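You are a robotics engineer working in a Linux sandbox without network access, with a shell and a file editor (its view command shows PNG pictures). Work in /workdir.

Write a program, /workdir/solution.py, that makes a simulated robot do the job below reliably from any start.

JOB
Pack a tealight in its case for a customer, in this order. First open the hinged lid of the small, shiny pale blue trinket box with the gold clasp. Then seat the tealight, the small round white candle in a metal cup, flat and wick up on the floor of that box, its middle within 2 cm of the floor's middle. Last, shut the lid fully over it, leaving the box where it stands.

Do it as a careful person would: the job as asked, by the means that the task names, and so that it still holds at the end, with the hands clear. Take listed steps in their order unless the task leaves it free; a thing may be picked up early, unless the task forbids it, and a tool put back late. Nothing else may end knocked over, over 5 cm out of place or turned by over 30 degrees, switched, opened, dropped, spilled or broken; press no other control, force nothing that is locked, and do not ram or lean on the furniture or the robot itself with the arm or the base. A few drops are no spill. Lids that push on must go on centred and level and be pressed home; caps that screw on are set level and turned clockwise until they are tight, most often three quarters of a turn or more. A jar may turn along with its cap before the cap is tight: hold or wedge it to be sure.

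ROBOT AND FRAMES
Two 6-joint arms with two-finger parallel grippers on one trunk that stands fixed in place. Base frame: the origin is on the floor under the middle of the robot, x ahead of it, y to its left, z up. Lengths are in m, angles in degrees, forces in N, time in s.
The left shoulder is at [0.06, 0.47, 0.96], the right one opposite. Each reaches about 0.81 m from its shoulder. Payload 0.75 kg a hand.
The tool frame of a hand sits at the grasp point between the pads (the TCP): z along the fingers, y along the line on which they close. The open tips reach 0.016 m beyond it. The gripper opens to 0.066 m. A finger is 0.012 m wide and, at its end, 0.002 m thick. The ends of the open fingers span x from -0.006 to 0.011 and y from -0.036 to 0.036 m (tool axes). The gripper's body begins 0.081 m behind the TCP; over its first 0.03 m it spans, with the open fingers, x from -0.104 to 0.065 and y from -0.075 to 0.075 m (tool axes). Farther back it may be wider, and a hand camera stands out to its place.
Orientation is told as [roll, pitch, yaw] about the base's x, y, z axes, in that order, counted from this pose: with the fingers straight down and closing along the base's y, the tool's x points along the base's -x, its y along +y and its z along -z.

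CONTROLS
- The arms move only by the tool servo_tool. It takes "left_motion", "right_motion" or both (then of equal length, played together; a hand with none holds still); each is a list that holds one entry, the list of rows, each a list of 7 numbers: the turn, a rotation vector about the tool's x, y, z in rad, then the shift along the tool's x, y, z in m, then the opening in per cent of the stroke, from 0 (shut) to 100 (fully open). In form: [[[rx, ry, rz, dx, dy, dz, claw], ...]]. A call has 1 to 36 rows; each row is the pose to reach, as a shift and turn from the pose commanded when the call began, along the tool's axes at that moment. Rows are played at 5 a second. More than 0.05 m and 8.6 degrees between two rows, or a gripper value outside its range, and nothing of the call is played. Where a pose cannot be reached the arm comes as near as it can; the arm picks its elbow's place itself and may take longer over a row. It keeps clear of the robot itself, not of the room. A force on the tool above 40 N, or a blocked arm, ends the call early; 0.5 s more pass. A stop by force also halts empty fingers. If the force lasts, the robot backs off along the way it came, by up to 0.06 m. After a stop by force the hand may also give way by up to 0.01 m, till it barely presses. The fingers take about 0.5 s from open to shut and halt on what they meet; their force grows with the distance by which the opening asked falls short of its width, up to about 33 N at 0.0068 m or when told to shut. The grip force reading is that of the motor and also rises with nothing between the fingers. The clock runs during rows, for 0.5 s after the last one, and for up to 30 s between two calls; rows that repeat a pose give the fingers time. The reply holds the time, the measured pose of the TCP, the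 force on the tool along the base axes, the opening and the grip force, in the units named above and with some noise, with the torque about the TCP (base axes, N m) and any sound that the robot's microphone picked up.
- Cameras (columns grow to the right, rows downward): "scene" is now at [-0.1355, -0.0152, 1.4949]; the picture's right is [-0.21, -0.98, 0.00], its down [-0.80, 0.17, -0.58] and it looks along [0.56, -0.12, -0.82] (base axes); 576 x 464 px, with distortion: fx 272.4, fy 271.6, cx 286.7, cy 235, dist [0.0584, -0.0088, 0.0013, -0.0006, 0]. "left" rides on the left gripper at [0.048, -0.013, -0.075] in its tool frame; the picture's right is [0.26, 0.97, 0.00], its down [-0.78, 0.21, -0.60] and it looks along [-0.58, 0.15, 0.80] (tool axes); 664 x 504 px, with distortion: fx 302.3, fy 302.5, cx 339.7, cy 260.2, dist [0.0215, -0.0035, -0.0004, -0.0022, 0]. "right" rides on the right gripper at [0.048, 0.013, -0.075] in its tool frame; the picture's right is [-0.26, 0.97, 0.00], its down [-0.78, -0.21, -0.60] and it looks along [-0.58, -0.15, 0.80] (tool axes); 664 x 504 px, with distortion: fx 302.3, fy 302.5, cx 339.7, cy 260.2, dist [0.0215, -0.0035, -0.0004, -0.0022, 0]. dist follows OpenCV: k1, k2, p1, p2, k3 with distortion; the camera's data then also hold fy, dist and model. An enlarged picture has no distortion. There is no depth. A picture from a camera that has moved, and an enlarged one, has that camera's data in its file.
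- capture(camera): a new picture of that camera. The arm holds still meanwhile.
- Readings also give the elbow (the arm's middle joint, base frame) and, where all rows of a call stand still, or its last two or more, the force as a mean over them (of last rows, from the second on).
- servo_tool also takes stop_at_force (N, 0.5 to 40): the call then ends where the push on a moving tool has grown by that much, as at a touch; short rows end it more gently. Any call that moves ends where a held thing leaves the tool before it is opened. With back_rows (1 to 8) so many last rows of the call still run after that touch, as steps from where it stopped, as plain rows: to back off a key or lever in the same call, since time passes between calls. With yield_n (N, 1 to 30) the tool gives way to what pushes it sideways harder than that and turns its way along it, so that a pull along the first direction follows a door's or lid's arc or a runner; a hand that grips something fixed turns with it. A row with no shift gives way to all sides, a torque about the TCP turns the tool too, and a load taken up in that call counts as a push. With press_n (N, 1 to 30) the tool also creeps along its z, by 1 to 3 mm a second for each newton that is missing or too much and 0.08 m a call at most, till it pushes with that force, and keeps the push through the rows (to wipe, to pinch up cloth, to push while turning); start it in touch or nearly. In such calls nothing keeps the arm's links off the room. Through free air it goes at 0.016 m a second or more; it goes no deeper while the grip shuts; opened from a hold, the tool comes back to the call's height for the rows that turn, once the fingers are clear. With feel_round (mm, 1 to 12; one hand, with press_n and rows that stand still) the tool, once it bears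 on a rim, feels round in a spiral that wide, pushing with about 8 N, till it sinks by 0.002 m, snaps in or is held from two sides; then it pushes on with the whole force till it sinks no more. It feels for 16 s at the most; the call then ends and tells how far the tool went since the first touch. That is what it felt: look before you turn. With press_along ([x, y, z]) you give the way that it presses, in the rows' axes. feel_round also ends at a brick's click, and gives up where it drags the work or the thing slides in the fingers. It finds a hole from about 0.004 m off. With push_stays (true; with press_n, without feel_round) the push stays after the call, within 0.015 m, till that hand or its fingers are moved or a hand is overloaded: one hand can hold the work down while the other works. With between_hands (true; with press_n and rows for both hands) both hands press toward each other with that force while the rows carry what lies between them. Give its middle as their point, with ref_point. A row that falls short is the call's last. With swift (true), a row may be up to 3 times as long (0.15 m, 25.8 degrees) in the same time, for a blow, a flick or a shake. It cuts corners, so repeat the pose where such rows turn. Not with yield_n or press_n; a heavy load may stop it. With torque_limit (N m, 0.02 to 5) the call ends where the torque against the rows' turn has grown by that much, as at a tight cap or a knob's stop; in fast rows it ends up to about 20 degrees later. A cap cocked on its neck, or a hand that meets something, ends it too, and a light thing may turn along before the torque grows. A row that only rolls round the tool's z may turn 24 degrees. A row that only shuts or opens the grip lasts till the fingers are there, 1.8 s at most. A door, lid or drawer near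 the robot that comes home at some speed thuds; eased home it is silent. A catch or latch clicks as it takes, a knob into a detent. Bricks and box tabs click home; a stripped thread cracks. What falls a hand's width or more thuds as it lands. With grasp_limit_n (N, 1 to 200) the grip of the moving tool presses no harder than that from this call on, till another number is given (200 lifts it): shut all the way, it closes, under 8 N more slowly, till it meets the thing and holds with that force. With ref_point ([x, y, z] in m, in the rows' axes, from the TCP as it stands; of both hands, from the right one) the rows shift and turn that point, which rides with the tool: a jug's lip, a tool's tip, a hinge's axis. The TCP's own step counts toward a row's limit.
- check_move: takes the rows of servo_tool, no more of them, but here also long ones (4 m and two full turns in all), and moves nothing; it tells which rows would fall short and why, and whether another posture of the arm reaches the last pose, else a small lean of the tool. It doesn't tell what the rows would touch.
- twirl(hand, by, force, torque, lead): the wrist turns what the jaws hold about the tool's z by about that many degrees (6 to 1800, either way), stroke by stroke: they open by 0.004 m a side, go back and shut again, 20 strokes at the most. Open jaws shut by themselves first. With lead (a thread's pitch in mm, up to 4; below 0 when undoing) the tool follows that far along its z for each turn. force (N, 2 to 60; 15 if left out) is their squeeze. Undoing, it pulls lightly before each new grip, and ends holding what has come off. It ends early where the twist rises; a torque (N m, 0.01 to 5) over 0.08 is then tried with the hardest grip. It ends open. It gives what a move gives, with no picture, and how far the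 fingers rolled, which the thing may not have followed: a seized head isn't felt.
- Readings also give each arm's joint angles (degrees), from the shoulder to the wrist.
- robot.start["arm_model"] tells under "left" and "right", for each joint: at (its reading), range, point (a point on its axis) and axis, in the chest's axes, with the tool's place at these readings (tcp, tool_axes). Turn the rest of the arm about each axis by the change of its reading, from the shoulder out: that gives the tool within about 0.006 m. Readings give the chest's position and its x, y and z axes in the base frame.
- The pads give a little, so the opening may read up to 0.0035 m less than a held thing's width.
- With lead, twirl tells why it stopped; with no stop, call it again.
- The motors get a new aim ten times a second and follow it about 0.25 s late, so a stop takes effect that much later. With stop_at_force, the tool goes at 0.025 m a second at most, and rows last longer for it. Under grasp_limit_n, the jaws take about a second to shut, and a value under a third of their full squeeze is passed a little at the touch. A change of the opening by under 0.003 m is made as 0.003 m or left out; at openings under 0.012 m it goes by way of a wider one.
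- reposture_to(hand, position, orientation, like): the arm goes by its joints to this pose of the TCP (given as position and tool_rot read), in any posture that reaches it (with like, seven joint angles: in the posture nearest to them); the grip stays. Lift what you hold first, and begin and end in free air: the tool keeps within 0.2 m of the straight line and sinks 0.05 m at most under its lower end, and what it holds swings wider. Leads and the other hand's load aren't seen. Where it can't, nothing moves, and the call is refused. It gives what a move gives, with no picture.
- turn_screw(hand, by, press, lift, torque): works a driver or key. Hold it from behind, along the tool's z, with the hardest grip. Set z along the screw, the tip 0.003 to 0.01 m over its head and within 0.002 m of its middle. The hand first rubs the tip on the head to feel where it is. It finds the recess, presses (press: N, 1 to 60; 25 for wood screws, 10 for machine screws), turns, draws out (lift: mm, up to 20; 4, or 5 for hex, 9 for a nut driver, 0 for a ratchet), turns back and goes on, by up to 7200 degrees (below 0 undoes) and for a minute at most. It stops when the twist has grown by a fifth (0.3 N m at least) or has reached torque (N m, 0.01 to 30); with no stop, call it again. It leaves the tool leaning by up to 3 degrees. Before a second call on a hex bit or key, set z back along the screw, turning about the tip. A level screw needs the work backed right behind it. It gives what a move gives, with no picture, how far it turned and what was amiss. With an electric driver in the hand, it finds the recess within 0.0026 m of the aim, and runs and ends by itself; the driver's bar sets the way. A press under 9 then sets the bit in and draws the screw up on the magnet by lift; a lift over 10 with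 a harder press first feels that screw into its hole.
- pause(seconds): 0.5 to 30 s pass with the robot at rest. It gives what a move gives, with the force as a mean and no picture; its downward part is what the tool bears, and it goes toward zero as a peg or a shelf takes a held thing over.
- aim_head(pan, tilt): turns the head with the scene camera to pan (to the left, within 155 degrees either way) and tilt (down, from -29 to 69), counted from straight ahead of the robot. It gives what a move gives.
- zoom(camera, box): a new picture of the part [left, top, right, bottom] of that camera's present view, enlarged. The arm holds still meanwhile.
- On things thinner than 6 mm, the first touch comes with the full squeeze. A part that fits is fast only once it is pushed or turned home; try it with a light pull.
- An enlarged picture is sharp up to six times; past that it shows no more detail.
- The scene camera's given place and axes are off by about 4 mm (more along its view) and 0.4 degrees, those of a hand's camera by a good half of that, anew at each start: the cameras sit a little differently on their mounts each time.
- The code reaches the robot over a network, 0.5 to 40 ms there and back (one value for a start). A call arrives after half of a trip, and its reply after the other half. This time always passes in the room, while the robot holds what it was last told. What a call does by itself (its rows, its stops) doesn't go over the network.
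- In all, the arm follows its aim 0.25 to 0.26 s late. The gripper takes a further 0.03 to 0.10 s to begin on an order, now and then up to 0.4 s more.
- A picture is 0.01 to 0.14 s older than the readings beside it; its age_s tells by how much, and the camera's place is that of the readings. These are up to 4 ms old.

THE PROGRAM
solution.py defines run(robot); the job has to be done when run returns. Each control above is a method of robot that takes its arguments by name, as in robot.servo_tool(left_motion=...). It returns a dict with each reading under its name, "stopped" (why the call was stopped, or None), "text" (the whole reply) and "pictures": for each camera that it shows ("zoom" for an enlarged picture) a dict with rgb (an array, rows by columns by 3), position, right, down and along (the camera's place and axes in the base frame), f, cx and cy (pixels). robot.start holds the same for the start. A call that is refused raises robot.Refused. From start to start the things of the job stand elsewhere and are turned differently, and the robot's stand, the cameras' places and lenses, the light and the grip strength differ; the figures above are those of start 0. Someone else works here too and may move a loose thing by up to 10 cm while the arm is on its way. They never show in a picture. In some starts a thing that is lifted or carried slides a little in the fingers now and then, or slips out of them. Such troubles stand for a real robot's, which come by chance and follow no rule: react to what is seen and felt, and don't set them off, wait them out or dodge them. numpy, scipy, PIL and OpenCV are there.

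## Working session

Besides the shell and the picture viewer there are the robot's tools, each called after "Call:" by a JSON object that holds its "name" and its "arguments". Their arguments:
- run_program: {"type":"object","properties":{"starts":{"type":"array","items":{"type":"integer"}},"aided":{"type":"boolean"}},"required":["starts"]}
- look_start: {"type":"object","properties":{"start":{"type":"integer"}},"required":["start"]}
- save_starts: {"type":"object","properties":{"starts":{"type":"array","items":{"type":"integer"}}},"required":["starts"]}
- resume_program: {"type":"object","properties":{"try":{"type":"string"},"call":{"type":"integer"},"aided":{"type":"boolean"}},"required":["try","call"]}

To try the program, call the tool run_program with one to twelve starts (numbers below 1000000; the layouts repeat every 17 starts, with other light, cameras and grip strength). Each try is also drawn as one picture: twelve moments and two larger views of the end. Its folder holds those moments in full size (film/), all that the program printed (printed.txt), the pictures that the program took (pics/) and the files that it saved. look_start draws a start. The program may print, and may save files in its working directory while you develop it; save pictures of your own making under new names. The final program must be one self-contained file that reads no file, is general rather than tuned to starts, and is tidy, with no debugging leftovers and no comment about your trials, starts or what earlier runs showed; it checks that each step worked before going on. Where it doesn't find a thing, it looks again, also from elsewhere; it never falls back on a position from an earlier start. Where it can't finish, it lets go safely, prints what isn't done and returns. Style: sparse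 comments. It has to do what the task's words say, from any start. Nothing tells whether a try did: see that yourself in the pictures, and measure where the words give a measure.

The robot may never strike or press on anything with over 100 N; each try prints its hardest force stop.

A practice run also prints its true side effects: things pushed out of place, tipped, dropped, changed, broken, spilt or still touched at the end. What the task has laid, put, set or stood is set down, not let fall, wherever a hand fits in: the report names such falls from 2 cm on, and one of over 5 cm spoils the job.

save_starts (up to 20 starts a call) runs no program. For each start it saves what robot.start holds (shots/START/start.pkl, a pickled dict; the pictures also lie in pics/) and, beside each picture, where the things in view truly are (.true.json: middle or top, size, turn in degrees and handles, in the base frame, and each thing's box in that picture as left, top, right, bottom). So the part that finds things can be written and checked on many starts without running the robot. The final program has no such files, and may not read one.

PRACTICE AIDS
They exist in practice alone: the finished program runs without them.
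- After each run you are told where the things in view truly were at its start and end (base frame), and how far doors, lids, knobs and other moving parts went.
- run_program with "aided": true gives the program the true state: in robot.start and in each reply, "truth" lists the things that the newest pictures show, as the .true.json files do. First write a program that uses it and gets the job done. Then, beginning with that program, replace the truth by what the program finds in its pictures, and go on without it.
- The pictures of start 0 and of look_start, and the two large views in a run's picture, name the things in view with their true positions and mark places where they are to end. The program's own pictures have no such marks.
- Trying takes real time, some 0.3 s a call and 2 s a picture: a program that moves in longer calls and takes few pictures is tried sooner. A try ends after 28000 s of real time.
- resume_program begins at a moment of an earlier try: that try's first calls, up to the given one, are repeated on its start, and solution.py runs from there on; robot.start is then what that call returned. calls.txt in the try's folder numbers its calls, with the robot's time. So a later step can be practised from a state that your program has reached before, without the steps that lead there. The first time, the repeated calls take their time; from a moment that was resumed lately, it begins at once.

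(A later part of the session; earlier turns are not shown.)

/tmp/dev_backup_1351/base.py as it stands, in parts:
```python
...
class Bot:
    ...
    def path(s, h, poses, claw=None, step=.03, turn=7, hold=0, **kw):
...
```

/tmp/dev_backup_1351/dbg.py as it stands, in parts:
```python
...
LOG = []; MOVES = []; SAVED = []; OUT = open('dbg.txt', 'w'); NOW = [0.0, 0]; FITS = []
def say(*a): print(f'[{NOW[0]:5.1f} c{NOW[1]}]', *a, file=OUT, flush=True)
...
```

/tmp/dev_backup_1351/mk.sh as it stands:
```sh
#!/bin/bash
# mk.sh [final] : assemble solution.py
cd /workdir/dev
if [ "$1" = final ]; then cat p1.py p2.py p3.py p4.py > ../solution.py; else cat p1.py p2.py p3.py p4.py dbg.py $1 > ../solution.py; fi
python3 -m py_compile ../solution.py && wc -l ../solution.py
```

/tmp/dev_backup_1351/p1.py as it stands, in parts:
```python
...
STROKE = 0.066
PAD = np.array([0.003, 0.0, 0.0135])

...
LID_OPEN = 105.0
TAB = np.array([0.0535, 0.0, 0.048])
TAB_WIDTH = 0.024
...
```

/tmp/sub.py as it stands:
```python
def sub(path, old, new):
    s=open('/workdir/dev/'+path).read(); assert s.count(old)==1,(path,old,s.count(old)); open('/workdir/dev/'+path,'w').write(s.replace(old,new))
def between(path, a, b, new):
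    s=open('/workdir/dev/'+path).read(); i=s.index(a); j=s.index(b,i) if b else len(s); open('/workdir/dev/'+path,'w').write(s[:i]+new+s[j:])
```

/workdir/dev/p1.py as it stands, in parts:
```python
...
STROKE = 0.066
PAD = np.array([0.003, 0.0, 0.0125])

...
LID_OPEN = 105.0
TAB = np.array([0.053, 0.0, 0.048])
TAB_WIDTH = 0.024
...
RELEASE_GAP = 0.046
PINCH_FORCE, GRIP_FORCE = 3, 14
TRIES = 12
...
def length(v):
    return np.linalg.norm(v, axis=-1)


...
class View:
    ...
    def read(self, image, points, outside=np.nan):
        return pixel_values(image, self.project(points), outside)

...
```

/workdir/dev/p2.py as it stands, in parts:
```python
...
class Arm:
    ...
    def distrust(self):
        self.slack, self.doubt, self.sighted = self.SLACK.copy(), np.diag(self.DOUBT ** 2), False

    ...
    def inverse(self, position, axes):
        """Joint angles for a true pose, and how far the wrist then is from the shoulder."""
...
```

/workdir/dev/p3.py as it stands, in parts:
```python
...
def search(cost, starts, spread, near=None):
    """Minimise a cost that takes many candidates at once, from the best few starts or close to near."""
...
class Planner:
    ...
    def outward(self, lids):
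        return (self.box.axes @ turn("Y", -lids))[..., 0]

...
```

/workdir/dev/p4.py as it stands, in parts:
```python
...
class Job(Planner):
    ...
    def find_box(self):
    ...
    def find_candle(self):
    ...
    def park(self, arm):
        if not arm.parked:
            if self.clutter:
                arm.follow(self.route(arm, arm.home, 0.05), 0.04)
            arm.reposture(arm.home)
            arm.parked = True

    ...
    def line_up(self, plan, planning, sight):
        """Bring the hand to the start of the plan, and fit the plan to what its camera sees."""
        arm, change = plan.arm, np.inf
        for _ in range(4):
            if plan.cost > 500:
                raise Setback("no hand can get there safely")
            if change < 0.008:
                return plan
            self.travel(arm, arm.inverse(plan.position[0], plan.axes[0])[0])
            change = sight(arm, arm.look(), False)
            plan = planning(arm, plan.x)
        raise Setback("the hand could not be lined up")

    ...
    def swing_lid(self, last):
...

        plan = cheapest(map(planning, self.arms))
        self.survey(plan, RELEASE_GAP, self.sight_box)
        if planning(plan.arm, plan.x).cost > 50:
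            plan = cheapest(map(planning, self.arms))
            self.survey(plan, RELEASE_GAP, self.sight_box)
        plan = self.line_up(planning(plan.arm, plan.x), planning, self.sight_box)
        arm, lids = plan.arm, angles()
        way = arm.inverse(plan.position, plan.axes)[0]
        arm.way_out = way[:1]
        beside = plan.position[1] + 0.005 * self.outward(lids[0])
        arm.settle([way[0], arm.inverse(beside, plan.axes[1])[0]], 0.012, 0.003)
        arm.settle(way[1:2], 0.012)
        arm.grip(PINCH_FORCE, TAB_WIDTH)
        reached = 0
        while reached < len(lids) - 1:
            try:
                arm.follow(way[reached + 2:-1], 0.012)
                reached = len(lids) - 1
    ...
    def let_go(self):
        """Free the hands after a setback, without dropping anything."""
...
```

Call:
{"name": "resume_program", "arguments": {"try": "025_start14", "call": 44, "aided": true}}

```text
start 14: the program ran to its end; ended at 90 s after 20 calls; force stops 0; side effects: none; picture: runs/026_start14/film.png
truly, at the start (base frame, m): blue trinket box lid middle [0.428, -0.012, 0.971], turned to -0.0 degrees (shut 0.0, open 105.0); tealight middle [0.471, 0.17, 0.928], turned 116.0 degrees; blue trinket box middle [0.428, -0.012, 0.942], turned -101.0 degrees; purple gift box lid middle [0.639, 0.12, 1.036], turned to 0.1 degrees (shut 0.0, open 115.0); gift box middle [0.645, 0.12, 0.977], turned -90.0 degrees
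truly, at the end (base frame, m): blue trinket box lid middle [0.429, -0.011, 0.971], turned to -0.0 degrees (shut 0.0, open 105.0); tealight middle [0.471, 0.17, 0.928], turned 116.0 degrees; trinket blue top [0.429, -0.011, 0.925], turned -101.0 degrees; blue trinket box middle [0.429, -0.011, 0.942], turned -101.0 degrees; purple gift box lid middle [0.639, 0.12, 1.036], turned to 0.1 degrees (shut 0.0, open 115.0); gift box middle [0.645, 0.12, 0.977], turned -90.0 degrees; china spoon middle [0.72, -0.071, 0.924], turned -70.0 degrees; orange-handled panda mug middle [0.657, 0.295, 0.96], turned -90.0 degrees
truly, parts that move: blue trinket box lid turns from 0 (shut) to 105 (open) degrees: -0 at the start, -0 to 105 on the way, -0 at the end; purple gift box lid turns from 0 (shut) to 115 (open) degrees: 0.1 at the start, 0.1 to 0.1 on the way, 0.1 at the end
None 0.024 2.0 [([0.475, -0.021, 0.965], 50.8)]
None 0.024 2.0 [([0.475, -0.021, 0.965], 44.9)]
None 0.024 2.2 [([0.474, -0.021, 0.965], 39.7)]
None 0.024 2.5 [([0.473, -0.02, 0.965], 35.6)]
None 0.0238 2.4 [([0.473, -0.02, 0.965], 31.8)]
None 0.024 2.3 [([0.473, -0.02, 0.965], 26.1)]
stopped in row 1 (left hand): the held thing left the tool; the commanded pose is now the measured one 0.0108 0.1 [([0.473, -0.02, 0.965], -0.0)]
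stopped in row 1 (left hand): the held thing left the tool; the commanded pose is now the measured one 0.0 4.7 [([0.473, -0.02, 0.965], -0.0)]
None 0.0 4.9 [([0.473, -0.02, 0.965], -0.0)]
None 0.0 4.7 [([0.473, -0.02, 0.965], -0.0)]
```

View /workdir/runs/026_start14/seq.jpg

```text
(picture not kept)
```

```bash
cd /workdir/dev; python3 - <<'E'
import sys; sys.path.insert(0,'/tmp')
from sub import *
sub('p1.py','PAD = np.array([0.003, 0.0, 0.0125])','PAD = np.array([0.003, 0.0, 0.013])')
sub('p1.py','TAB = np.array([0.053, 0.0, 0.048])','TAB = np.array([0.053, 0.0, 0.047])')
sub('p4.py','''        way = arm.inverse(plan.position, plan.axes)[0]
        arm.way_out = way[:1]
''','''        # Bearing a little toward the hinge keeps the box on the counter and the clasp between the pads.
        plan.position[1:-1] -= 0.002 * np.minimum(np.abs(lids - lids[0]) / 15, 1)[:, None] * self.outward(lids)
        way = arm.inverse(plan.position, plan.axes)[0]
        arm.way_out = way[:1]
''')
E
cat > exp_pinch.py <<'E'


def _exp(robot):
    job = Job(robot)
    def truth():
        for n, k, o in LOG[::-1]:
            L = [t for t in o.get('truth', []) if t['name'] == 'blue trinket box lid']
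            if L: return np.array(L[0]['pivot']), L[0]['now']
    for cycle in range(3):
        for last in (LID_OPEN - 1, -1.5):
            try:
                for arm in job.arms: job.park(arm); arm.distrust()
                job.find_box()
                if job.clutter is None: job.find_candle()
                p0, a0 = truth()
                if abs(job.box.lid - last) > 30: job.swing_lid(last)
                p1, a1 = truth(); say('CREEP', round(a0), round(a1), round(length(p1 - p0) * 1e3))
            except Setback as e:
                say('CREEP slip', last); job.let_go()
_run = _exp
E
bash mk.sh exp_pinch.py
```

```text
1269 ../solution.py
```

Call:
{"name": "run_program", "arguments": {"starts": [38,76,69,6,14,75,74,58], "aided": true}}

```text
start 38: the program ran to its end; ended at 242 s after 106 calls; force stops 0; side effects: none; picture: runs/027_start38/film.png
truly, at the start (base frame, m): blue trinket box lid middle [0.429, 0.05, 0.971], turned to -0.0 degrees (shut 0.0, open 105.0); tealight middle [0.347, 0.192, 0.928], turned -44.0 degrees; purple gift box lid middle [0.561, 0.17, 1.036], turned to 0.1 degrees (shut 0.0, open 115.0); blue trinket box middle [0.429, 0.05, 0.942], turned 172.0 degrees; gift box middle [0.567, 0.17, 0.977], turned -90.0 degrees; sponge middle [0.57, -0.3, 0.936]; orange-handled panda mug middle [0.579, 0.345, 0.96], turned -90.0 degrees; water jug middle [0.65, -0.56, 1.005], turned 110.0 degrees; spray bottle trigger middle [0.693, -0.33, 1.145], turned to -0.0 degrees (shut 0.0, open 20.0)
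truly, at the end (base frame, m): blue trinket box lid middle [0.435, 0.032, 0.971], turned to -0.0 degrees (shut 0.0, open 105.0); tealight middle [0.347, 0.192, 0.928], turned -44.0 degrees; trinket blue top [0.435, 0.031, 0.925], turned 170.0 degrees; blue trinket box middle [0.435, 0.031, 0.942], turned 170.0 degrees; purple gift box lid middle [0.561, 0.17, 1.036], turned to 0.1 degrees (shut 0.0, open 115.0); gift box middle [0.567, 0.17, 0.977], turned -90.0 degrees; china spoon middle [0.642, -0.02, 0.924], turned -70.0 degrees; orange-handled panda mug middle [0.579, 0.345, 0.96], turned -90.0 degrees; wooden mug lid middle [0.782, 0.05, 1.015], turned -82.0 degrees; cat mug middle [0.768, 0.183, 0.97], turned -94.0 degrees; wooden mug lid middle [0.772, 0.2, 1.032], turned -94.0 degrees; bear mug middle [0.782, 0.034, 0.961], turned -82.0 degrees; sponge middle [0.57, -0.3, 0.936]; water jug middle [0.65, -0.56, 1.005], turned 110.0 degrees; spray bottle trigger middle [0.693, -0.33, 1.145], turned to -0.0 degrees (shut 0.0, open 20.0); pink-eared cat lid middle [0.782, 0.36, 1.004], turned -84.0 degrees
truly, parts that move: blue trinket box lid turns from 0 (shut) to 105 (open) degrees: -0 at the start, -0 to 102 on the way, -0 at the end; purple gift box lid turns from 0 (shut) to 115 (open) degrees: 0.1 at the start, 0.1 to 0.1 on the way, 0.1 at the end; spray bottle trigger turns from 0 (shut) to 20 (open) degrees: -0 at the start, -0 to -0 on the way, -0 at the end

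start 76: the program ran to its end; ended at 203 s after 88 calls; force stops 0; side effects: none; picture: runs/027_start76/film.png
truly, at the start (base frame, m): blue trinket box lid middle [0.355, 0.08, 0.971], turned to -0.0 degrees (shut 0.0, open 105.0); tealight middle [0.376, 0.221, 0.928], turned 21.0 degrees; blue trinket box middle [0.355, 0.08, 0.942], turned 137.0 degrees; purple gift box lid middle [0.649, 0.272, 1.036], turned to 0.1 degrees (shut 0.0, open 115.0); water jug middle [0.7, -0.51, 1.005], turned 110.0 degrees; gift box middle [0.655, 0.272, 0.977], turned -90.0 degrees; sponge middle [0.62, -0.25, 0.936]
truly, at the end (base frame, m): blue trinket box lid middle [0.352, 0.075, 0.971], turned to -0.0 degrees (shut 0.0, open 105.0); tealight middle [0.376, 0.221, 0.928], turned 21.0 degrees; blue trinket box middle [0.352, 0.074, 0.942], turned 136.0 degrees; purple gift box lid middle [0.649, 0.272, 1.036], turned to 0.1 degrees (shut 0.0, open 115.0); gift box middle [0.655, 0.272, 0.977], turned -90.0 degrees; china spoon middle [0.73, 0.082, 0.924], turned -70.0 degrees; orange-handled panda mug middle [0.667, 0.447, 0.96], turned -90.0 degrees; sponge middle [0.62, -0.25, 0.936]; water jug middle [0.7, -0.51, 1.005], turned 110.0 degrees
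truly, parts that move: blue trinket box lid turns from 0 (shut) to 105 (open) degrees: -0 at the start, -0 to 101.2 on the way, -0 at the end; purple gift box lid turns from 0 (shut) to 115 (open) degrees: 0.1 at the start, 0.1 to 0.1 on the way, 0.1 at the end

start 69: the program ran to its end; ended at 200 s after 85 calls; force stops 0; side effects: none; picture: runs/027_start69/film.png
truly, at the start (base frame, m): blue trinket box lid middle [0.457, -0.035, 0.971], turned to -0.0 degrees (shut 0.0, open 105.0); tealight middle [0.584, 0.269, 0.928], turned -102.0 degrees; blue trinket box middle [0.457, -0.035, 0.942], turned -107.0 degrees
truly, at the end (base frame, m): blue trinket box lid middle [0.476, -0.041, 0.971], turned to -0.0 degrees (shut 0.0, open 105.0); tealight middle [0.584, 0.269, 0.928], turned -102.0 degrees
truly, parts that move: blue trinket box lid turns from 0 (shut) to 105 (open) degrees: -0 at the start, -0 to 105 on the way, -0 at the end; purple gift box lid turns from 0 (shut) to 115 (open) degrees: 0.1 at the start, 0.1 to 0.1 on the way, 0.1 at the end; spray bottle trigger turns from 0 (shut) to 20 (open) degrees: -0 at the start, -0 to -0 on the way, -0 at the end

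start 6: the program ran to its end; ended at 242 s after 97 calls; force stops 0; side effects: none; picture: runs/027_start6/film.png
truly, at the start (base frame, m): blue trinket box lid middle [0.388, -0.066, 0.971], turned to -0.0 degrees (shut 0.0, open 105.0); tealight middle [0.402, 0.273, 0.928], turned 149.0 degrees; blue trinket box middle [0.388, -0.066, 0.942], turned 158.0 degrees; purple gift box lid middle [0.642, 0.22, 1.036], turned to 0.1 degrees (shut 0.0, open 115.0); gift box middle [0.648, 0.22, 0.977], turned -90.0 degrees
truly, at the end (base frame, m): blue trinket box lid middle [0.384, -0.077, 0.971], turned to -0.0 degrees (shut 0.0, open 105.0); tealight middle [0.402, 0.273, 0.928], turned 149.0 degrees; trinket blue top [0.384, -0.077, 0.925], turned 158.0 degrees; orange-handled panda mug middle [0.66, 0.395, 0.96], turned -90.0 degrees; purple gift box lid middle [0.642, 0.22, 1.036], turned to 0.1 degrees (shut 0.0, open 115.0)
truly, parts that move: blue trinket box lid turns from 0 (shut) to 105 (open) degrees: -0 at the start, -0 to 105 on the way, -0 at the end; purple gift box lid turns from 0 (shut) to 115 (open) degrees: 0.1 at the start, 0.1 to 0.1 on the way, 0.1 at the end

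start 14: the program ran to its end; ended at 266 s after 108 calls; force stops 0; side effects: none; picture: runs/027_start14/film.png
truly, at the start (base frame, m): blue trinket box lid middle [0.428, -0.012, 0.971], turned to -0.0 degrees (shut 0.0, open 105.0); tealight middle [0.471, 0.17, 0.928], turned 116.0 degrees; blue trinket box middle [0.428, -0.012, 0.942], turned -101.0 degrees; purple gift box lid middle [0.639, 0.12, 1.036], turned to 0.1 degrees (shut 0.0, open 115.0); gift box middle [0.645, 0.12, 0.977], turned -90.0 degrees
truly, at the end (base frame, m): blue trinket box lid middle [0.44, -0.016, 0.971], turned to -0.0 degrees (shut 0.0, open 105.0); tealight middle [0.471, 0.17, 0.928], turned 116.0 degrees; trinket blue top [0.44, -0.016, 0.925], turned -100.0 degrees; blue trinket box middle [0.44, -0.016, 0.942], turned -100.0 degrees; purple gift box lid middle [0.639, 0.12, 1.036], turned to 0.1 degrees (shut 0.0, open 115.0); gift box middle [0.645, 0.12, 0.977], turned -90.0 degrees; china spoon middle [0.72, -0.071, 0.924], turned -70.0 degrees; orange-handled panda mug middle [0.657, 0.295, 0.96], turned -90.0 degrees
truly, parts that move: blue trinket box lid turns from 0 (shut) to 105 (open) degrees: -0 at the start, -0 to 101.6 on the way, -0 at the end; purple gift box lid turns from 0 (shut) to 115 (open) degrees: 0.1 at the start, 0.1 to 0.1 on the way, 0.1 at the end

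start 75: the program ran to its end; ended at 241 s after 105 calls; force stops 0; side effects: none; picture: runs/027_start75/film.png
truly, at the start (base frame, m): blue trinket box lid middle [0.454, -0.083, 0.971], turned to -0.0 degrees (shut 0.0, open 105.0); tealight middle [0.365, 0.212, 0.928], turned -147.0 degrees; blue trinket box middle [0.454, -0.083, 0.942], turned 176.0 degrees; purple gift box lid middle [0.605, 0.17, 1.036], turned to 0.1 degrees (shut 0.0, open 115.0); gift box middle [0.611, 0.17, 0.977], turned -90.0 degrees
truly, at the end (base frame, m): blue trinket box lid middle [0.456, -0.097, 0.971], turned to -0.0 degrees (shut 0.0, open 105.0); tealight middle [0.365, 0.212, 0.928], turned -147.0 degrees; trinket blue top [0.456, -0.098, 0.925], turned 174.0 degrees; blue trinket box middle [0.456, -0.098, 0.942], turned 174.0 degrees; china spoon middle [0.686, -0.02, 0.924], turned -70.0 degrees; purple gift box lid middle [0.605, 0.17, 1.036], turned to 0.1 degrees (shut 0.0, open 115.0); gift box middle [0.611, 0.17, 0.977], turned -90.0 degrees; sponge middle [0.62, -0.3, 0.936]; wooden mug lid middle [0.826, 0.05, 1.015], turned -82.0 degrees; bear mug middle [0.826, 0.034, 0.961], turned -82.0 degrees; orange-handled panda mug middle [0.623, 0.345, 0.96], turned -90.0 degrees; spray bottle trigger middle [0.743, -0.33, 1.145], turned to -0.0 degrees (shut 0.0, open 20.0); cat mug middle [0.812, 0.183, 0.97], turned -94.0 degrees; spray bottle middle [0.78, -0.33, 1.055], turned 0.0 degrees; wooden mug lid middle [0.816, 0.2, 1.032], turned -94.0 degrees; artificial tulip middle [0.636, 0.766, 0.935], turned -90.0 degrees
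truly, parts that move: blue trinket box lid turns from 0 (shut) to 105 (open) degrees: -0 at the start, -0 to 102.8 on the way, -0 at the end; purple gift box lid turns from 0 (shut) to 115 (open) degrees: 0.1 at the start, 0.1 to 0.1 on the way, 0.1 at the end; spray bottle trigger turns from 0 (shut) to 20 (open) degrees: -0 at the start, -0 to -0 on the way, -0 at the end

start 74: the program ran to its end; ended at 246 s after 101 calls; force stops 0; side effects: none; picture: runs/027_start74/film.png
truly, at the start (base frame, m): blue trinket box lid middle [0.388, -0.066, 0.971], turned to -0.0 degrees (shut 0.0, open 105.0); tealight middle [0.402, 0.273, 0.928], turned 149.0 degrees; blue trinket box middle [0.388, -0.066, 0.942], turned 158.0 degrees; purple gift box lid middle [0.642, 0.22, 1.036], turned to 0.1 degrees (shut 0.0, open 115.0); gift box middle [0.648, 0.22, 0.977], turned -90.0 degrees
truly, at the end (base frame, m): blue trinket box lid middle [0.38, -0.083, 0.971], turned to -0.0 degrees (shut 0.0, open 105.0); tealight middle [0.402, 0.273, 0.928], turned 149.0 degrees; trinket blue top [0.38, -0.084, 0.925], turned 159.0 degrees; blue trinket box middle [0.38, -0.084, 0.942], turned 159.0 degrees; china spoon middle [0.723, 0.029, 0.924], turned -70.0 degrees; purple gift box lid middle [0.642, 0.22, 1.036], turned to 0.1 degrees (shut 0.0, open 115.0); sponge middle [0.67, -0.25, 0.936]; gift box middle [0.648, 0.22, 0.977], turned -90.0 degrees; orange-handled panda mug middle [0.66, 0.395, 0.96], turned -90.0 degrees
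truly, parts that move: blue trinket box lid turns from 0 (shut) to 105 (open) degrees: -0 at the start, -0 to 105 on the way, -0 at the end; purple gift box lid turns from 0 (shut) to 115 (open) degrees: 0.1 at the start, 0.1 to 0.1 on the way, 0.1 at the end; spray bottle trigger turns from 0 (shut) to 20 (open) degrees: -0 at the start, -0 to -0 on the way, -0 at the end

start 58: the program ran to its end; ended at 92 s after 42 calls; force stops 0; side effects: none; picture: runs/027_start58/film.png
truly, at the start (base frame, m): blue trinket box lid middle [0.454, -0.083, 0.971], turned to -0.0 degrees (shut 0.0, open 105.0); tealight middle [0.365, 0.212, 0.928], turned -147.0 degrees; blue trinket box middle [0.454, -0.083, 0.942], turned 176.0 degrees; purple gift box lid middle [0.605, 0.17, 1.036], turned to 0.1 degrees (shut 0.0, open 115.0); gift box middle [0.611, 0.17, 0.977], turned -90.0 degrees
truly, at the end (base frame, m): blue trinket box lid middle [0.455, -0.084, 0.971], turned to -0.0 degrees (shut 0.0, open 105.0); tealight middle [0.365, 0.212, 0.928], turned -147.0 degrees; trinket blue top [0.455, -0.084, 0.925], turned 178.0 degrees; blue trinket box middle [0.455, -0.084, 0.942], turned 178.0 degrees; purple gift box lid middle [0.605, 0.17, 1.036], turned to 0.1 degrees (shut 0.0, open 115.0); gift box middle [0.611, 0.17, 0.977], turned -90.0 degrees; china spoon middle [0.686, -0.02, 0.924], turned -70.0 degrees; sponge middle [0.62, -0.3, 0.936]; wooden mug lid middle [0.826, 0.05, 1.015], turned -82.0 degrees; bear mug middle [0.826, 0.034, 0.961], turned -82.0 degrees; orange-handled panda mug middle [0.623, 0.345, 0.96], turned -90.0 degrees; cat mug middle [0.812, 0.183, 0.97], turned -94.0 degrees; wooden mug lid middle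 [0.816, 0.2, 1.032], turned -94.0 degrees
truly, parts that move: blue trinket box lid turns from 0 (shut) to 105 (open) degrees: -0 at the start, -0 to 99.9 on the way, -0 at the end; purple gift box lid turns from 0 (shut) to 115 (open) degrees: 0.1 at the start, 0.1 to 0.1 on the way, 0.1 at the end; spray bottle trigger turns from 0 (shut) to 20 (open) degrees: -0 at the start, -0 to -0 on the way, -0 at the end
Traceback (most recent call last):
  File "solution.py", line 508, in follow
    self.play(self.subdivided(np.array(aims + aims[-1:]), stride, 8))
    ~~~~~~~~~^^^^^^^^^^^^^^^^^^^^^^^^^^^^^^^^^^^^^^^^^^^^^^^^^^^^^^^^
  File "solution.py", line 494, in play
    raise Slip(reply["stopped"])
<run_path>.Slip: stopped in row 30 (left hand): the held thing left the tool; the commanded pose is now the measured one

During handling of the above exception, another exception occurred:

Traceback (most recent call last):
  File "solution.py", line 1005, in back_off
    arm.settle(way, 0.015, 0.01)
    ~~~~~~~~~~^^^^^^^^^^^^^^^^^^
  File "solution.py", line 528, in settle
    raise Setback(f"the {self.name} hand did not get where it was sent")
<run_path>.Setback: the left hand did not get where it was sent
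```

```bash
cd /workdir; for r in runs/027*; do echo "== $r $(grep -h "CREEP\|SETBACK\|Error" $r/dbg.txt | sed 's/.*CREEP//' | cut -c1-60 | tr '\n' '|') thuds $(grep -c thud $r/dbg.txt)"; done
```

```text
== runs/027_start14  0 101 4| 101 0 0| 0 102 2| 102 0 1| 0 98 5| 98 0 2| thuds 2
== runs/027_start38  0 102 4| 102 0 5| 0 102 3| 102 0 0| 0 100 6| 100 0 2| thuds 3
== runs/027_start58  0 100 4|[ 88.1 c39] SETBACK stopped in row 30 (left hand): the held | slip -1.5|[ 91.9 c42] SETBACK the left hand did not get where it was s| slip', last); job.let_go()| thuds 1
== runs/027_start6  0 101 4|[ 76.6 c33] SETBACK stopped in row 25 (right hand): the held| slip -1.5| 0 102 4|[153.3 c62] SETBACK stopped in row 24 (right hand): the held| slip -1.5| 0 105 4|[233.1 c93] SETBACK stopped in row 25 (right hand): the held| slip -1.5| thuds 3
== runs/027_start69  0 105 6|[ 77.7 c36] SETBACK stopped in row 25 (right hand): the held| slip -1.5| 0 97 11|[153.6 c64] SETBACK stopped in row 26 (right hand): the held| slip -1.5|[191.4 c80] SETBACK stopped in row 16 (right hand): the held| slip 104.0| 0 0 0| thuds 3
== runs/027_start74  0 98 9|[ 79.6 c37] SETBACK stopped in row 24 (right hand): the held| slip -1.5| 0 102 9|[163.0 c68] SETBACK stopped in row 25 (right hand): the held| slip -1.5| 0 105 3| 105 0 2| thuds 3
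== runs/027_start75  0 102 4|[ 78.7 c37] SETBACK stopped in row 25 (left hand): the held | slip -1.5| 0 102 7|[156.3 c69] SETBACK stopped in row 24 (right hand): the held| slip -1.5| 0 103 5| 103 0 1| thuds 2
== runs/027_start76 [ 32.4 c18] SETBACK stopped in row 22 (left hand): the held | slip 104.0| 0 0 0| 0 101 1| 101 0 2| 0 100 2| 100 0 1| thuds 2
```

```bash
cd /workdir; cat > /tmp/pin.py <<'E'
import pickle,glob,sys,re,numpy as np
src=''.join(open(f'/workdir/dev/p{i}.py').read() for i in (1,2,3,4))
exec(src)
np.set_printoptions(suppress=True,precision=1)
def nums(s): return np.array([float(v) for v in re.findall(r'-?\d+\.?\d*',s)])
out=[]
for run in sorted(sum([glob.glob(f'/workdir/runs/{p}*') for p in sys.argv[1:]],[])):
    L=open(run+'/dbg.txt').read().split('\n')
    st,LOG=pickle.load(open(run+'/log.pkl','rb'))
    def tr(c):
        for n,k,o in LOG[:c][::-1]:
            T=[t for t in o.get('truth',[]) if t['name']=='blue trinket box lid']
            if T: return T[0]
    for i,l in enumerate(L):
        m=re.search(r'sight_box.* lid ([-\d.]+)',l)
        if m: lid=float(m.group(1))
        m=re.search(r'PLAN (\w+) (-?\d+) \[(.*)\] stretch (.*)',l)
        if m: x=nums(m.group(3))
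        m=re.search(r' c(\d+)\] grip (\w+) (0.02\d*) (.*)',l)
        if m and lid>50:
            c=int(m.group(1)); nxt=[]
            for k in L[i+1:]:
                if 'open ' in k: break
                nxt.append(k)
            slip=any('SETBACK stopped' in k for k in nxt)
            miss=re.search(r'miss \[(.*?)\]',L[i-1]).group(1)
            out.append((x[0]>0,slip,f"{run.split('/')[-1]:12s} {m.group(2):5s} lean {x[0]:4.0f} {x[2]:4.0f} f{x[5]:3.0f} est {min(lid,105.5):5.1f} true {tr(c-1)['now']:5.1f} {tr(c)['now']:5.1f} d {tr(c)['now']-min(lid,105.5):+.1f} F {m.group(4)} miss {miss} {'SLIP' if slip else ''}"))
for o in sorted(out): print(o[2])
E
python3 /tmp/pin.py 019 020 022 023 024 025 027
```

```text
019_start39  right lean  -27  -43 f  0 est 104.4 true 105.0 105.0 d +0.6 F 3.5 miss  0.2 -0.8 -0.5 
019_start53  right lean  -16  -39 f  0 est 101.8 true 101.4 102.1 d +0.3 F 3.5 miss -0.8 -0.2 -0.8 
019_start56  right lean  -27  -39 f  0 est 105.5 true 105.0 104.8 d -0.7 F 4.3 miss  0.   0.1 -1.  
019_start73  right lean  -28  -44 f  0 est 104.4 true 105.0 105.0 d +0.6 F 3.6 miss -0.2 -0.   0.9 
020_start70  right lean  -18  -53 f  0 est 105.2 true 105.0 105.0 d -0.2 F 3.3 miss  0.1  0.1 -0.2 
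020_start75  right lean  -21  -58 f  0 est 105.2 true 105.0 105.0 d -0.2 F 2.6 miss -0.   0.  -0.8 
020_start80  right lean   -3  -28 f180 est 103.7 true 105.0 104.8 d +1.1 F 3.0 miss  0.8 -0.2  0.7 
022_start36  right lean  -16  -50 f  0 est 104.7 true 105.0 104.9 d +0.2 F 3.8 miss -0.4  0.8 -0.5 
022_start39  right lean  -28  -39 f  0 est 104.1 true 105.0 104.6 d +0.5 F 5.4 miss  0.9 -0.6  0.5 
022_start75  right lean  -20  -30 f  0 est 104.6 true 105.0 105.0 d +0.4 F 2.7 miss -0.6  0.6 -0.7 
023_start23  right lean  -17  -52 f  0 est 105.2 true 105.0 105.0 d -0.2 F 3.1 miss -0.2  0.4 -1.1 
023_start74  right lean  -16  -44 f  0 est 105.0 true 105.0 104.9 d -0.1 F 4.9 miss -0.1  0.7  0.1 
023_start75  right lean  -21  -30 f  0 est 104.2 true 105.0 104.8 d +0.6 F 2.2 miss -0.1  0.5 -0.1 
024_start74  right lean  -16  -47 f  0 est 104.5 true 105.0 105.0 d +0.5 F 4.6 miss -0.  -0.4 -0.9 
025_start6   right lean  -12  -35 f  0 est 100.7 true 101.3 101.3 d +0.6 F 7.1 miss -0.7  0.2 -0.1 
025_start6   right lean  -13  -45 f  0 est  99.4 true  99.7  99.8 d +0.4 F 6.6 miss  0.2  0.4 -0.2 
025_start6   right lean  -16  -45 f  0 est 104.4 true 105.0 104.8 d +0.4 F 3.0 miss -0.1  0.2  0.2 
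025_start75  right lean  -20  -30 f  0 est 104.6 true 105.0 105.0 d +0.4 F 6.5 miss -0.3 -0.8  0.6 
025_start75  right lean  -20  -35 f  0 est 103.4 true 105.0 103.1 d -0.3 F 2.6 miss  0.3 -0.1 -0.8 
027_start74  right lean  -12  -30 f  0 est 105.2 true 105.0 104.9 d -0.3 F 4.9 miss 0.3 0.5 0.8 
027_start75  right lean  -19  -39 f  0 est 102.2 true 102.6 102.7 d +0.5 F 1.8 miss -0.3  0.2  0.9 
019_start58  right lean  -20  -43 f  0 est  92.0 true  94.3  94.0 d +2.0 F 2.9 miss -0.1 -0.6 -0.2 SLIP
024_start6   right lean  -17  -45 f  0 est 104.5 true 105.0 105.0 d +0.5 F 3.7 miss  0.2 -0.2  0.  SLIP
025_start75  right lean  -20  -23 f  0 est 104.3 true 105.0 104.7 d +0.4 F 6.3 miss -2.5 -0.  -3.3 SLIP
027_start6   right lean  -14  -47 f  0 est 104.6 true 105.0 105.0 d +0.4 F 3.3 miss -0.3  0.2 -1.1 SLIP
027_start6   right lean  -15  -30 f  0 est 100.3 true 101.4 101.9 d +1.6 F 3.3 miss  1.  -0.6 -0.4 SLIP
027_start6   right lean  -15  -48 f  0 est 101.4 true 101.8 101.8 d +0.4 F 3.2 miss 1.  0.2 0.1 SLIP
027_start74  right lean  -13  -37 f  0 est  96.4 true  97.8  97.3 d +0.9 F 2.3 miss -0.5 -0.3  0.2 SLIP
027_start74  right lean  -13  -37 f  0 est 101.8 true 101.7 101.4 d -0.4 F 2.4 miss  0.1  0.1 -0.5 SLIP
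027_start75  right lean  -19  -38 f  0 est 100.3 true 101.6 100.3 d +0.0 F 2.5 miss  0.5 -0.3 -0.9 SLIP
019_start55  left  lean    9   53 f180 est 104.6 true 105.0 104.9 d +0.3 F 3.9 miss -0.3  0.5  0.  
019_start60  left  lean   34   55 f180 est 104.5 true 105.0 104.7 d +0.2 F 3.5 miss -0.1 -0.8  0.8 
019_start61  left  lean   37   61 f180 est 104.6 true 105.0 104.4 d -0.2 F 3.2 miss 0.2 0.3 0.5 
019_start64  right lean   36   60 f180 est 102.9 true 102.6 102.4 d -0.5 F 3.5 miss -0.8 -0.1 -0.2 
019_start65  left  lean   35   65 f180 est 103.8 true 105.0 105.0 d +1.2 F 4.1 miss -1.  -1.8  1.  
020_start58  left  lean   44   86 f180 est  97.6 true  97.7  97.7 d +0.1 F 3.6 miss  0.3 -0.2 -1.1 
020_start66  left  lean   29   42 f180 est 103.4 true 105.0 104.5 d +1.1 F 2.9 miss 1.1 0.2 0.5 
020_start69  left  lean   39   74 f180 est 103.1 true 105.0 104.7 d +1.6 F 2.5 miss  0.1  0.4 -0.  
020_start71  left  lean   35   57 f180 est 101.8 true 102.8 102.6 d +0.8 F 3.5 miss  0.5 -0.1  0.3 
020_start74  left  lean   40   82 f180 est 105.5 true 105.0 104.7 d -0.8 F 3.9 miss  1. -0. -1. 
020_start76  left  lean   29   33 f180 est 104.3 true 105.0 104.7 d +0.4 F 2.7 miss  0.5 -0.1 -0.  
020_start77  left  lean   34   55 f180 est  99.9 true 100.6 100.4 d +0.5 F 3.9 miss -1.1 -0.1 -0.3 
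022_start38  left  lean   11   52 f180 est  98.8 true  99.3  98.9 d +0.1 F 2.6 miss  0.8  0.2 -0.6 
022_start4   left  lean    8   52 f180 est 104.7 true 105.0 104.5 d -0.2 F 3.0 miss  0.1 -0.3  1.2 
022_start76  left  lean   30   34 f180 est 100.4 true 100.8  99.7 d -0.7 F 4.1 miss -0.4  0.6 -1.5 
023_start14  left  lean   43   65 f180 est 103.3 true 105.0 104.9 d +1.6 F 3.0 miss -0.1 -0.9 -0.5 
023_start21  left  lean   15   46 f180 est 104.2 true 105.0 104.5 d +0.3 F 3.3 miss  0.3  0.7 -0.3 
023_start50  right lean   44   65 f180 est 103.4 true 105.0 104.9 d +1.5 F 2.6 miss -0.1 -0.1 -1.1 
023_start69  left  lean   51   72 f180 est  99.9 true 102.4 102.4 d +2.5 F 2.5 miss -0.2 -0.3  2.3 
024_start18  left  lean   51   72 f180 est  99.5 true 102.3 102.2 d +2.7 F 4.1 miss 1.  0.9 0.2 
024_start23  left  lean   56   78 f180 est 104.2 true 105.0 104.9 d +0.7 F 2.8 miss -0.1  0.2 -1.8 
024_start35  left  lean   50   71 f180 est 103.7 true 105.0 104.9 d +1.2 F 3.9 miss 0.5 0.4 1.2 
024_start69  right lean   51   72 f180 est 103.6 true 105.0 104.9 d +1.3 F 4.4 miss -0.1  0.1  0.2 
025_start14  left  lean   43   64 f180 est  98.2 true  99.7  99.3 d +1.1 F 3.5 miss -0.5 -0.4  3.7 
025_start14  left  lean   44   65 f180 est 101.1 true 101.6 101.6 d +0.5 F 6.2 miss -0.3 -0.3 -1.  
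025_start38  left  lean   21   48 f180 est 102.0 true 102.3 102.2 d +0.2 F 7.2 miss  0.5  0.1 -0.3 
025_start38  left  lean   21   48 f180 est 104.9 true 105.0 104.9 d +0.0 F 3.0 miss -0.5  0.6 -0.3 
025_start38  left  lean   22   49 f180 est 105.1 true 105.0 104.8 d -0.3 F 5.6 miss -0.3  0.6  0.5 
025_start69  right lean   51   72 f180 est 103.6 true 105.0 105.0 d +1.4 F 2.4 miss -0.1  0.2 -0.9 
025_start69  right lean   53   75 f180 est 104.1 true 105.0 104.5 d +0.4 F 6.6 miss -0.  -0.7  0.2 
025_start69  right lean   56   77 f180 est 103.9 true 105.0 104.8 d +0.9 F 5.1 miss -0.4  0.  -1.  
025_start76  left  lean   27   32 f180 est 104.1 true 105.0 104.8 d +0.7 F 4.6 miss -0.6 -1.  -0.3 
025_start76  left  lean   28   31 f180 est 102.1 true 102.4 102.1 d +0.0 F 7.8 miss  0.1  0.8 -0.1 
025_start76  left  lean   28   31 f180 est 104.8 true 105.0 105.0 d +0.2 F 6.1 miss -0.5 -0.2  0.7 
027_start14  left  lean   44   64 f180 est  98.9 true 101.2 100.8 d +1.9 F 4.4 miss  0.4  0.2 -0.6 
027_start14  left  lean   44   65 f180 est  96.3 true  98.5  98.4 d +2.1 F 3.0 miss  0.  -0.5 -0.2 
027_start14  left  lean   44   65 f180 est  99.2 true 101.6 101.1 d +1.9 F 2.6 miss  0.5 -0.   0.2 
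027_start38  left  lean   18   48 f180 est 100.3 true 101.5 101.4 d +1.1 F 3.2 miss -0.6  0.5 -0.1 
027_start38  left  lean   20   50 f180 est  98.3 true 100.2 100.1 d +1.8 F 2.7 miss -0.5 -0.4 -0.1 
027_start38  left  lean   21   49 f180 est 100.7 true 102.0 101.9 d +1.2 F 4.0 miss -0.5  0.2 -0.5 
027_start76  left  lean   28   35 f180 est  99.9 true 101.1 101.2 d +1.3 F 2.4 miss 1.2 0.3 0.1 
027_start76  left  lean   30   37 f180 est  99.3 true 100.2 100.0 d +0.7 F 2.4 miss -1.1 -0.8 -0.8 
022_start14  left  lean   38   66 f180 est 103.7 true 105.0 104.8 d +1.1 F 4.2 miss -0.3 -0.4 -1.  SLIP
022_start74  left  lean   44   82 f180 est 104.5 true 105.0 105.0 d +0.5 F 3.0 miss -0.5 -0.2 -1.3 SLIP
023_start38  left  lean   17   47 f180 est 101.2 true 101.5 101.9 d +0.7 F 3.2 miss -0.1  0.2 -1.5 SLIP
025_start14  left  lean   43   64 f180 est 103.6 true 105.0 104.8 d +1.2 F 2.0 miss  0.6 -1.   0.6 SLIP
027_start58  left  lean   63   85 f180 est  99.3 true  99.9  99.8 d +0.5 F 3.5 miss  0.  -0.8 -1.  SLIP
027_start69  right lean   50   72 f180 est  95.3 true  96.7  96.5 d +1.2 F 2.8 miss  0.2 -0.3  0.3 SLIP
027_start69  right lean   50   72 f180 est 103.0 true 105.0 104.9 d +1.9 F 2.6 miss -0.5  0.2  0.9 SLIP
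027_start75  left  lean   57   84 f180 est 101.7 true 101.4 101.7 d +0.0 F 3.4 miss  0.2  1.  -0.6 SLIP
```

```bash
cd /workdir; grep -n "grip" runs/027_start6/dbg.txt | head -3; python3 - <<'E'
import pickle
st,LOG=pickle.load(open('/workdir/runs/027_start6/log.pkl','rb'))
rows=LOG[32][1]['right_motion'][0]
print(len(rows))
open('solution.py','w').write(f'''
import numpy as np, cv2
from scipy.spatial.transform import Rotation as Ro
ROWS=np.array({rows!r})
def run(robot):
    p=np.zeros(3);R=np.eye(3);ims=[]
    for a,b in zip([0,1,8,12,15,17,19,21,22,23],[1,8,12,15,17,19,21,22,23,24]):
        part=[[float(v) for v in list(Ro.from_matrix(R.T@Ro.from_rotvec(r[:3]).as_matrix()).as_rotvec())+list((r[3:6]-p)@R)+[0.0]] for r in ROWS[a:b]]
        p,R=ROWS[b-1][3:6],Ro.from_rotvec(ROWS[b-1][:3]).as_matrix()
        o=robot.servo_tool(right_motion=[part])
        c=robot.capture(camera='right')
        L=[(t['pivot'],t['now']) for t in c['truth'] if t['name']=='blue trinket box lid']
        print(bool(o['stopped']),o['right_finger_gap'],o['right_finger_force'],L)
        ims.append(cv2.resize(c['pictures']['right']['rgb'][130:290,230:450,::-1],None,fx=1.7,fy=1.7))
    cv2.imwrite('seq.jpg',np.vstack([np.hstack(ims[k:k+5]) for k in range(0,len(ims),5)]))
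''')
E
```

```text
11:[ 31.8 c18] grip left 0.0239 3.2
23:[ 70.5 c32] grip right 0.0239 3.3
38:[109.1 c47] grip right 0.0239 3.0
36
```

Call:
{"name": "resume_program", "arguments": {"try": "027_start6", "call": 32, "aided": true}}

```text
start 6: the program ran to its end; ended at 82 s after 20 calls; force stops 0; side effects: none; picture: runs/028_start6/film.png
truly, at the start (base frame, m): blue trinket box lid middle [0.388, -0.066, 0.971], turned to -0.0 degrees (shut 0.0, open 105.0); tealight middle [0.402, 0.273, 0.928], turned 149.0 degrees; blue trinket box middle [0.388, -0.066, 0.942], turned 158.0 degrees; purple gift box lid middle [0.642, 0.22, 1.036], turned to 0.1 degrees (shut 0.0, open 115.0); gift box middle [0.648, 0.22, 0.977], turned -90.0 degrees
truly, at the end (base frame, m): blue trinket box lid middle [0.388, -0.07, 0.971], turned to -0.0 degrees (shut 0.0, open 105.0); tealight middle [0.402, 0.273, 0.928], turned 149.0 degrees; blue trinket box middle [0.387, -0.07, 0.942], turned 158.0 degrees; china spoon middle [0.723, 0.029, 0.924], turned -70.0 degrees; purple gift box lid middle [0.642, 0.22, 1.036], turned to 0.1 degrees (shut 0.0, open 115.0); sponge middle [0.67, -0.25, 0.936]; gift box middle [0.648, 0.22, 0.977], turned -90.0 degrees; orange-handled panda mug middle [0.66, 0.395, 0.96], turned -90.0 degrees
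truly, parts that move: blue trinket box lid turns from 0 (shut) to 105 (open) degrees: -0 at the start, -0 to 101.9 on the way, -0 at the end; purple gift box lid turns from 0 (shut) to 115 (open) degrees: 0.1 at the start, 0.1 to 0.1 on the way, 0.1 at the end
False 0.0239 3.1 [([0.371, -0.111, 0.965], 101.9)]
False 0.0239 3.3 [([0.371, -0.111, 0.965], 87.8)]
False 0.0239 4.2 [([0.371, -0.111, 0.965], 71.7)]
False 0.0239 3.8 [([0.371, -0.111, 0.965], 55.6)]
False 0.0239 3.4 [([0.371, -0.111, 0.965], 45.0)]
False 0.0239 2.8 [([0.371, -0.111, 0.965], 34.0)]
False 0.0239 3.3 [([0.371, -0.111, 0.965], 23.1)]
True 0.004 0.1 [([0.371, -0.111, 0.965], -0.0)]
True 0.0 19.8 [([0.371, -0.111, 0.965], -0.0)]
False 0.0 20.8 [([0.371, -0.111, 0.965], -0.0)]
```

View /workdir/runs/028_start6/seq.jpg

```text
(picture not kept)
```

```bash
cd /workdir/dev; python3 - <<'E'
import sys; sys.path.insert(0,'/tmp')
from sub import *
sub('p1.py','PAD = np.array([0.003, 0.0, 0.013])','PAD = np.array([0.003, 0.0, 0.0135])')
sub('p1.py','TAB = np.array([0.053, 0.0, 0.047])','TAB = np.array([0.0535, 0.0, 0.048])')
sub('p1.py','PINCH_FORCE, GRIP_FORCE = 3, 14','PINCH_FORCE, GRIP_FORCE = 7, 14')
between('p4.py','        # Bearing a little toward','        way = arm.inverse(plan.position, plan.axes)[0]\n        arm.way_out = way[:1]','')
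sub('exp_pinch.py','''                say('CREEP slip', last); job.let_go()''','''                say('CREEP slip', last)
                try: job.let_go()
                except Setback: job.let_go()''')
sub('exp_pinch.py','range(3)','range(4)')
E
bash mk.sh exp_pinch.py
```

```text
1269 ../solution.py
```

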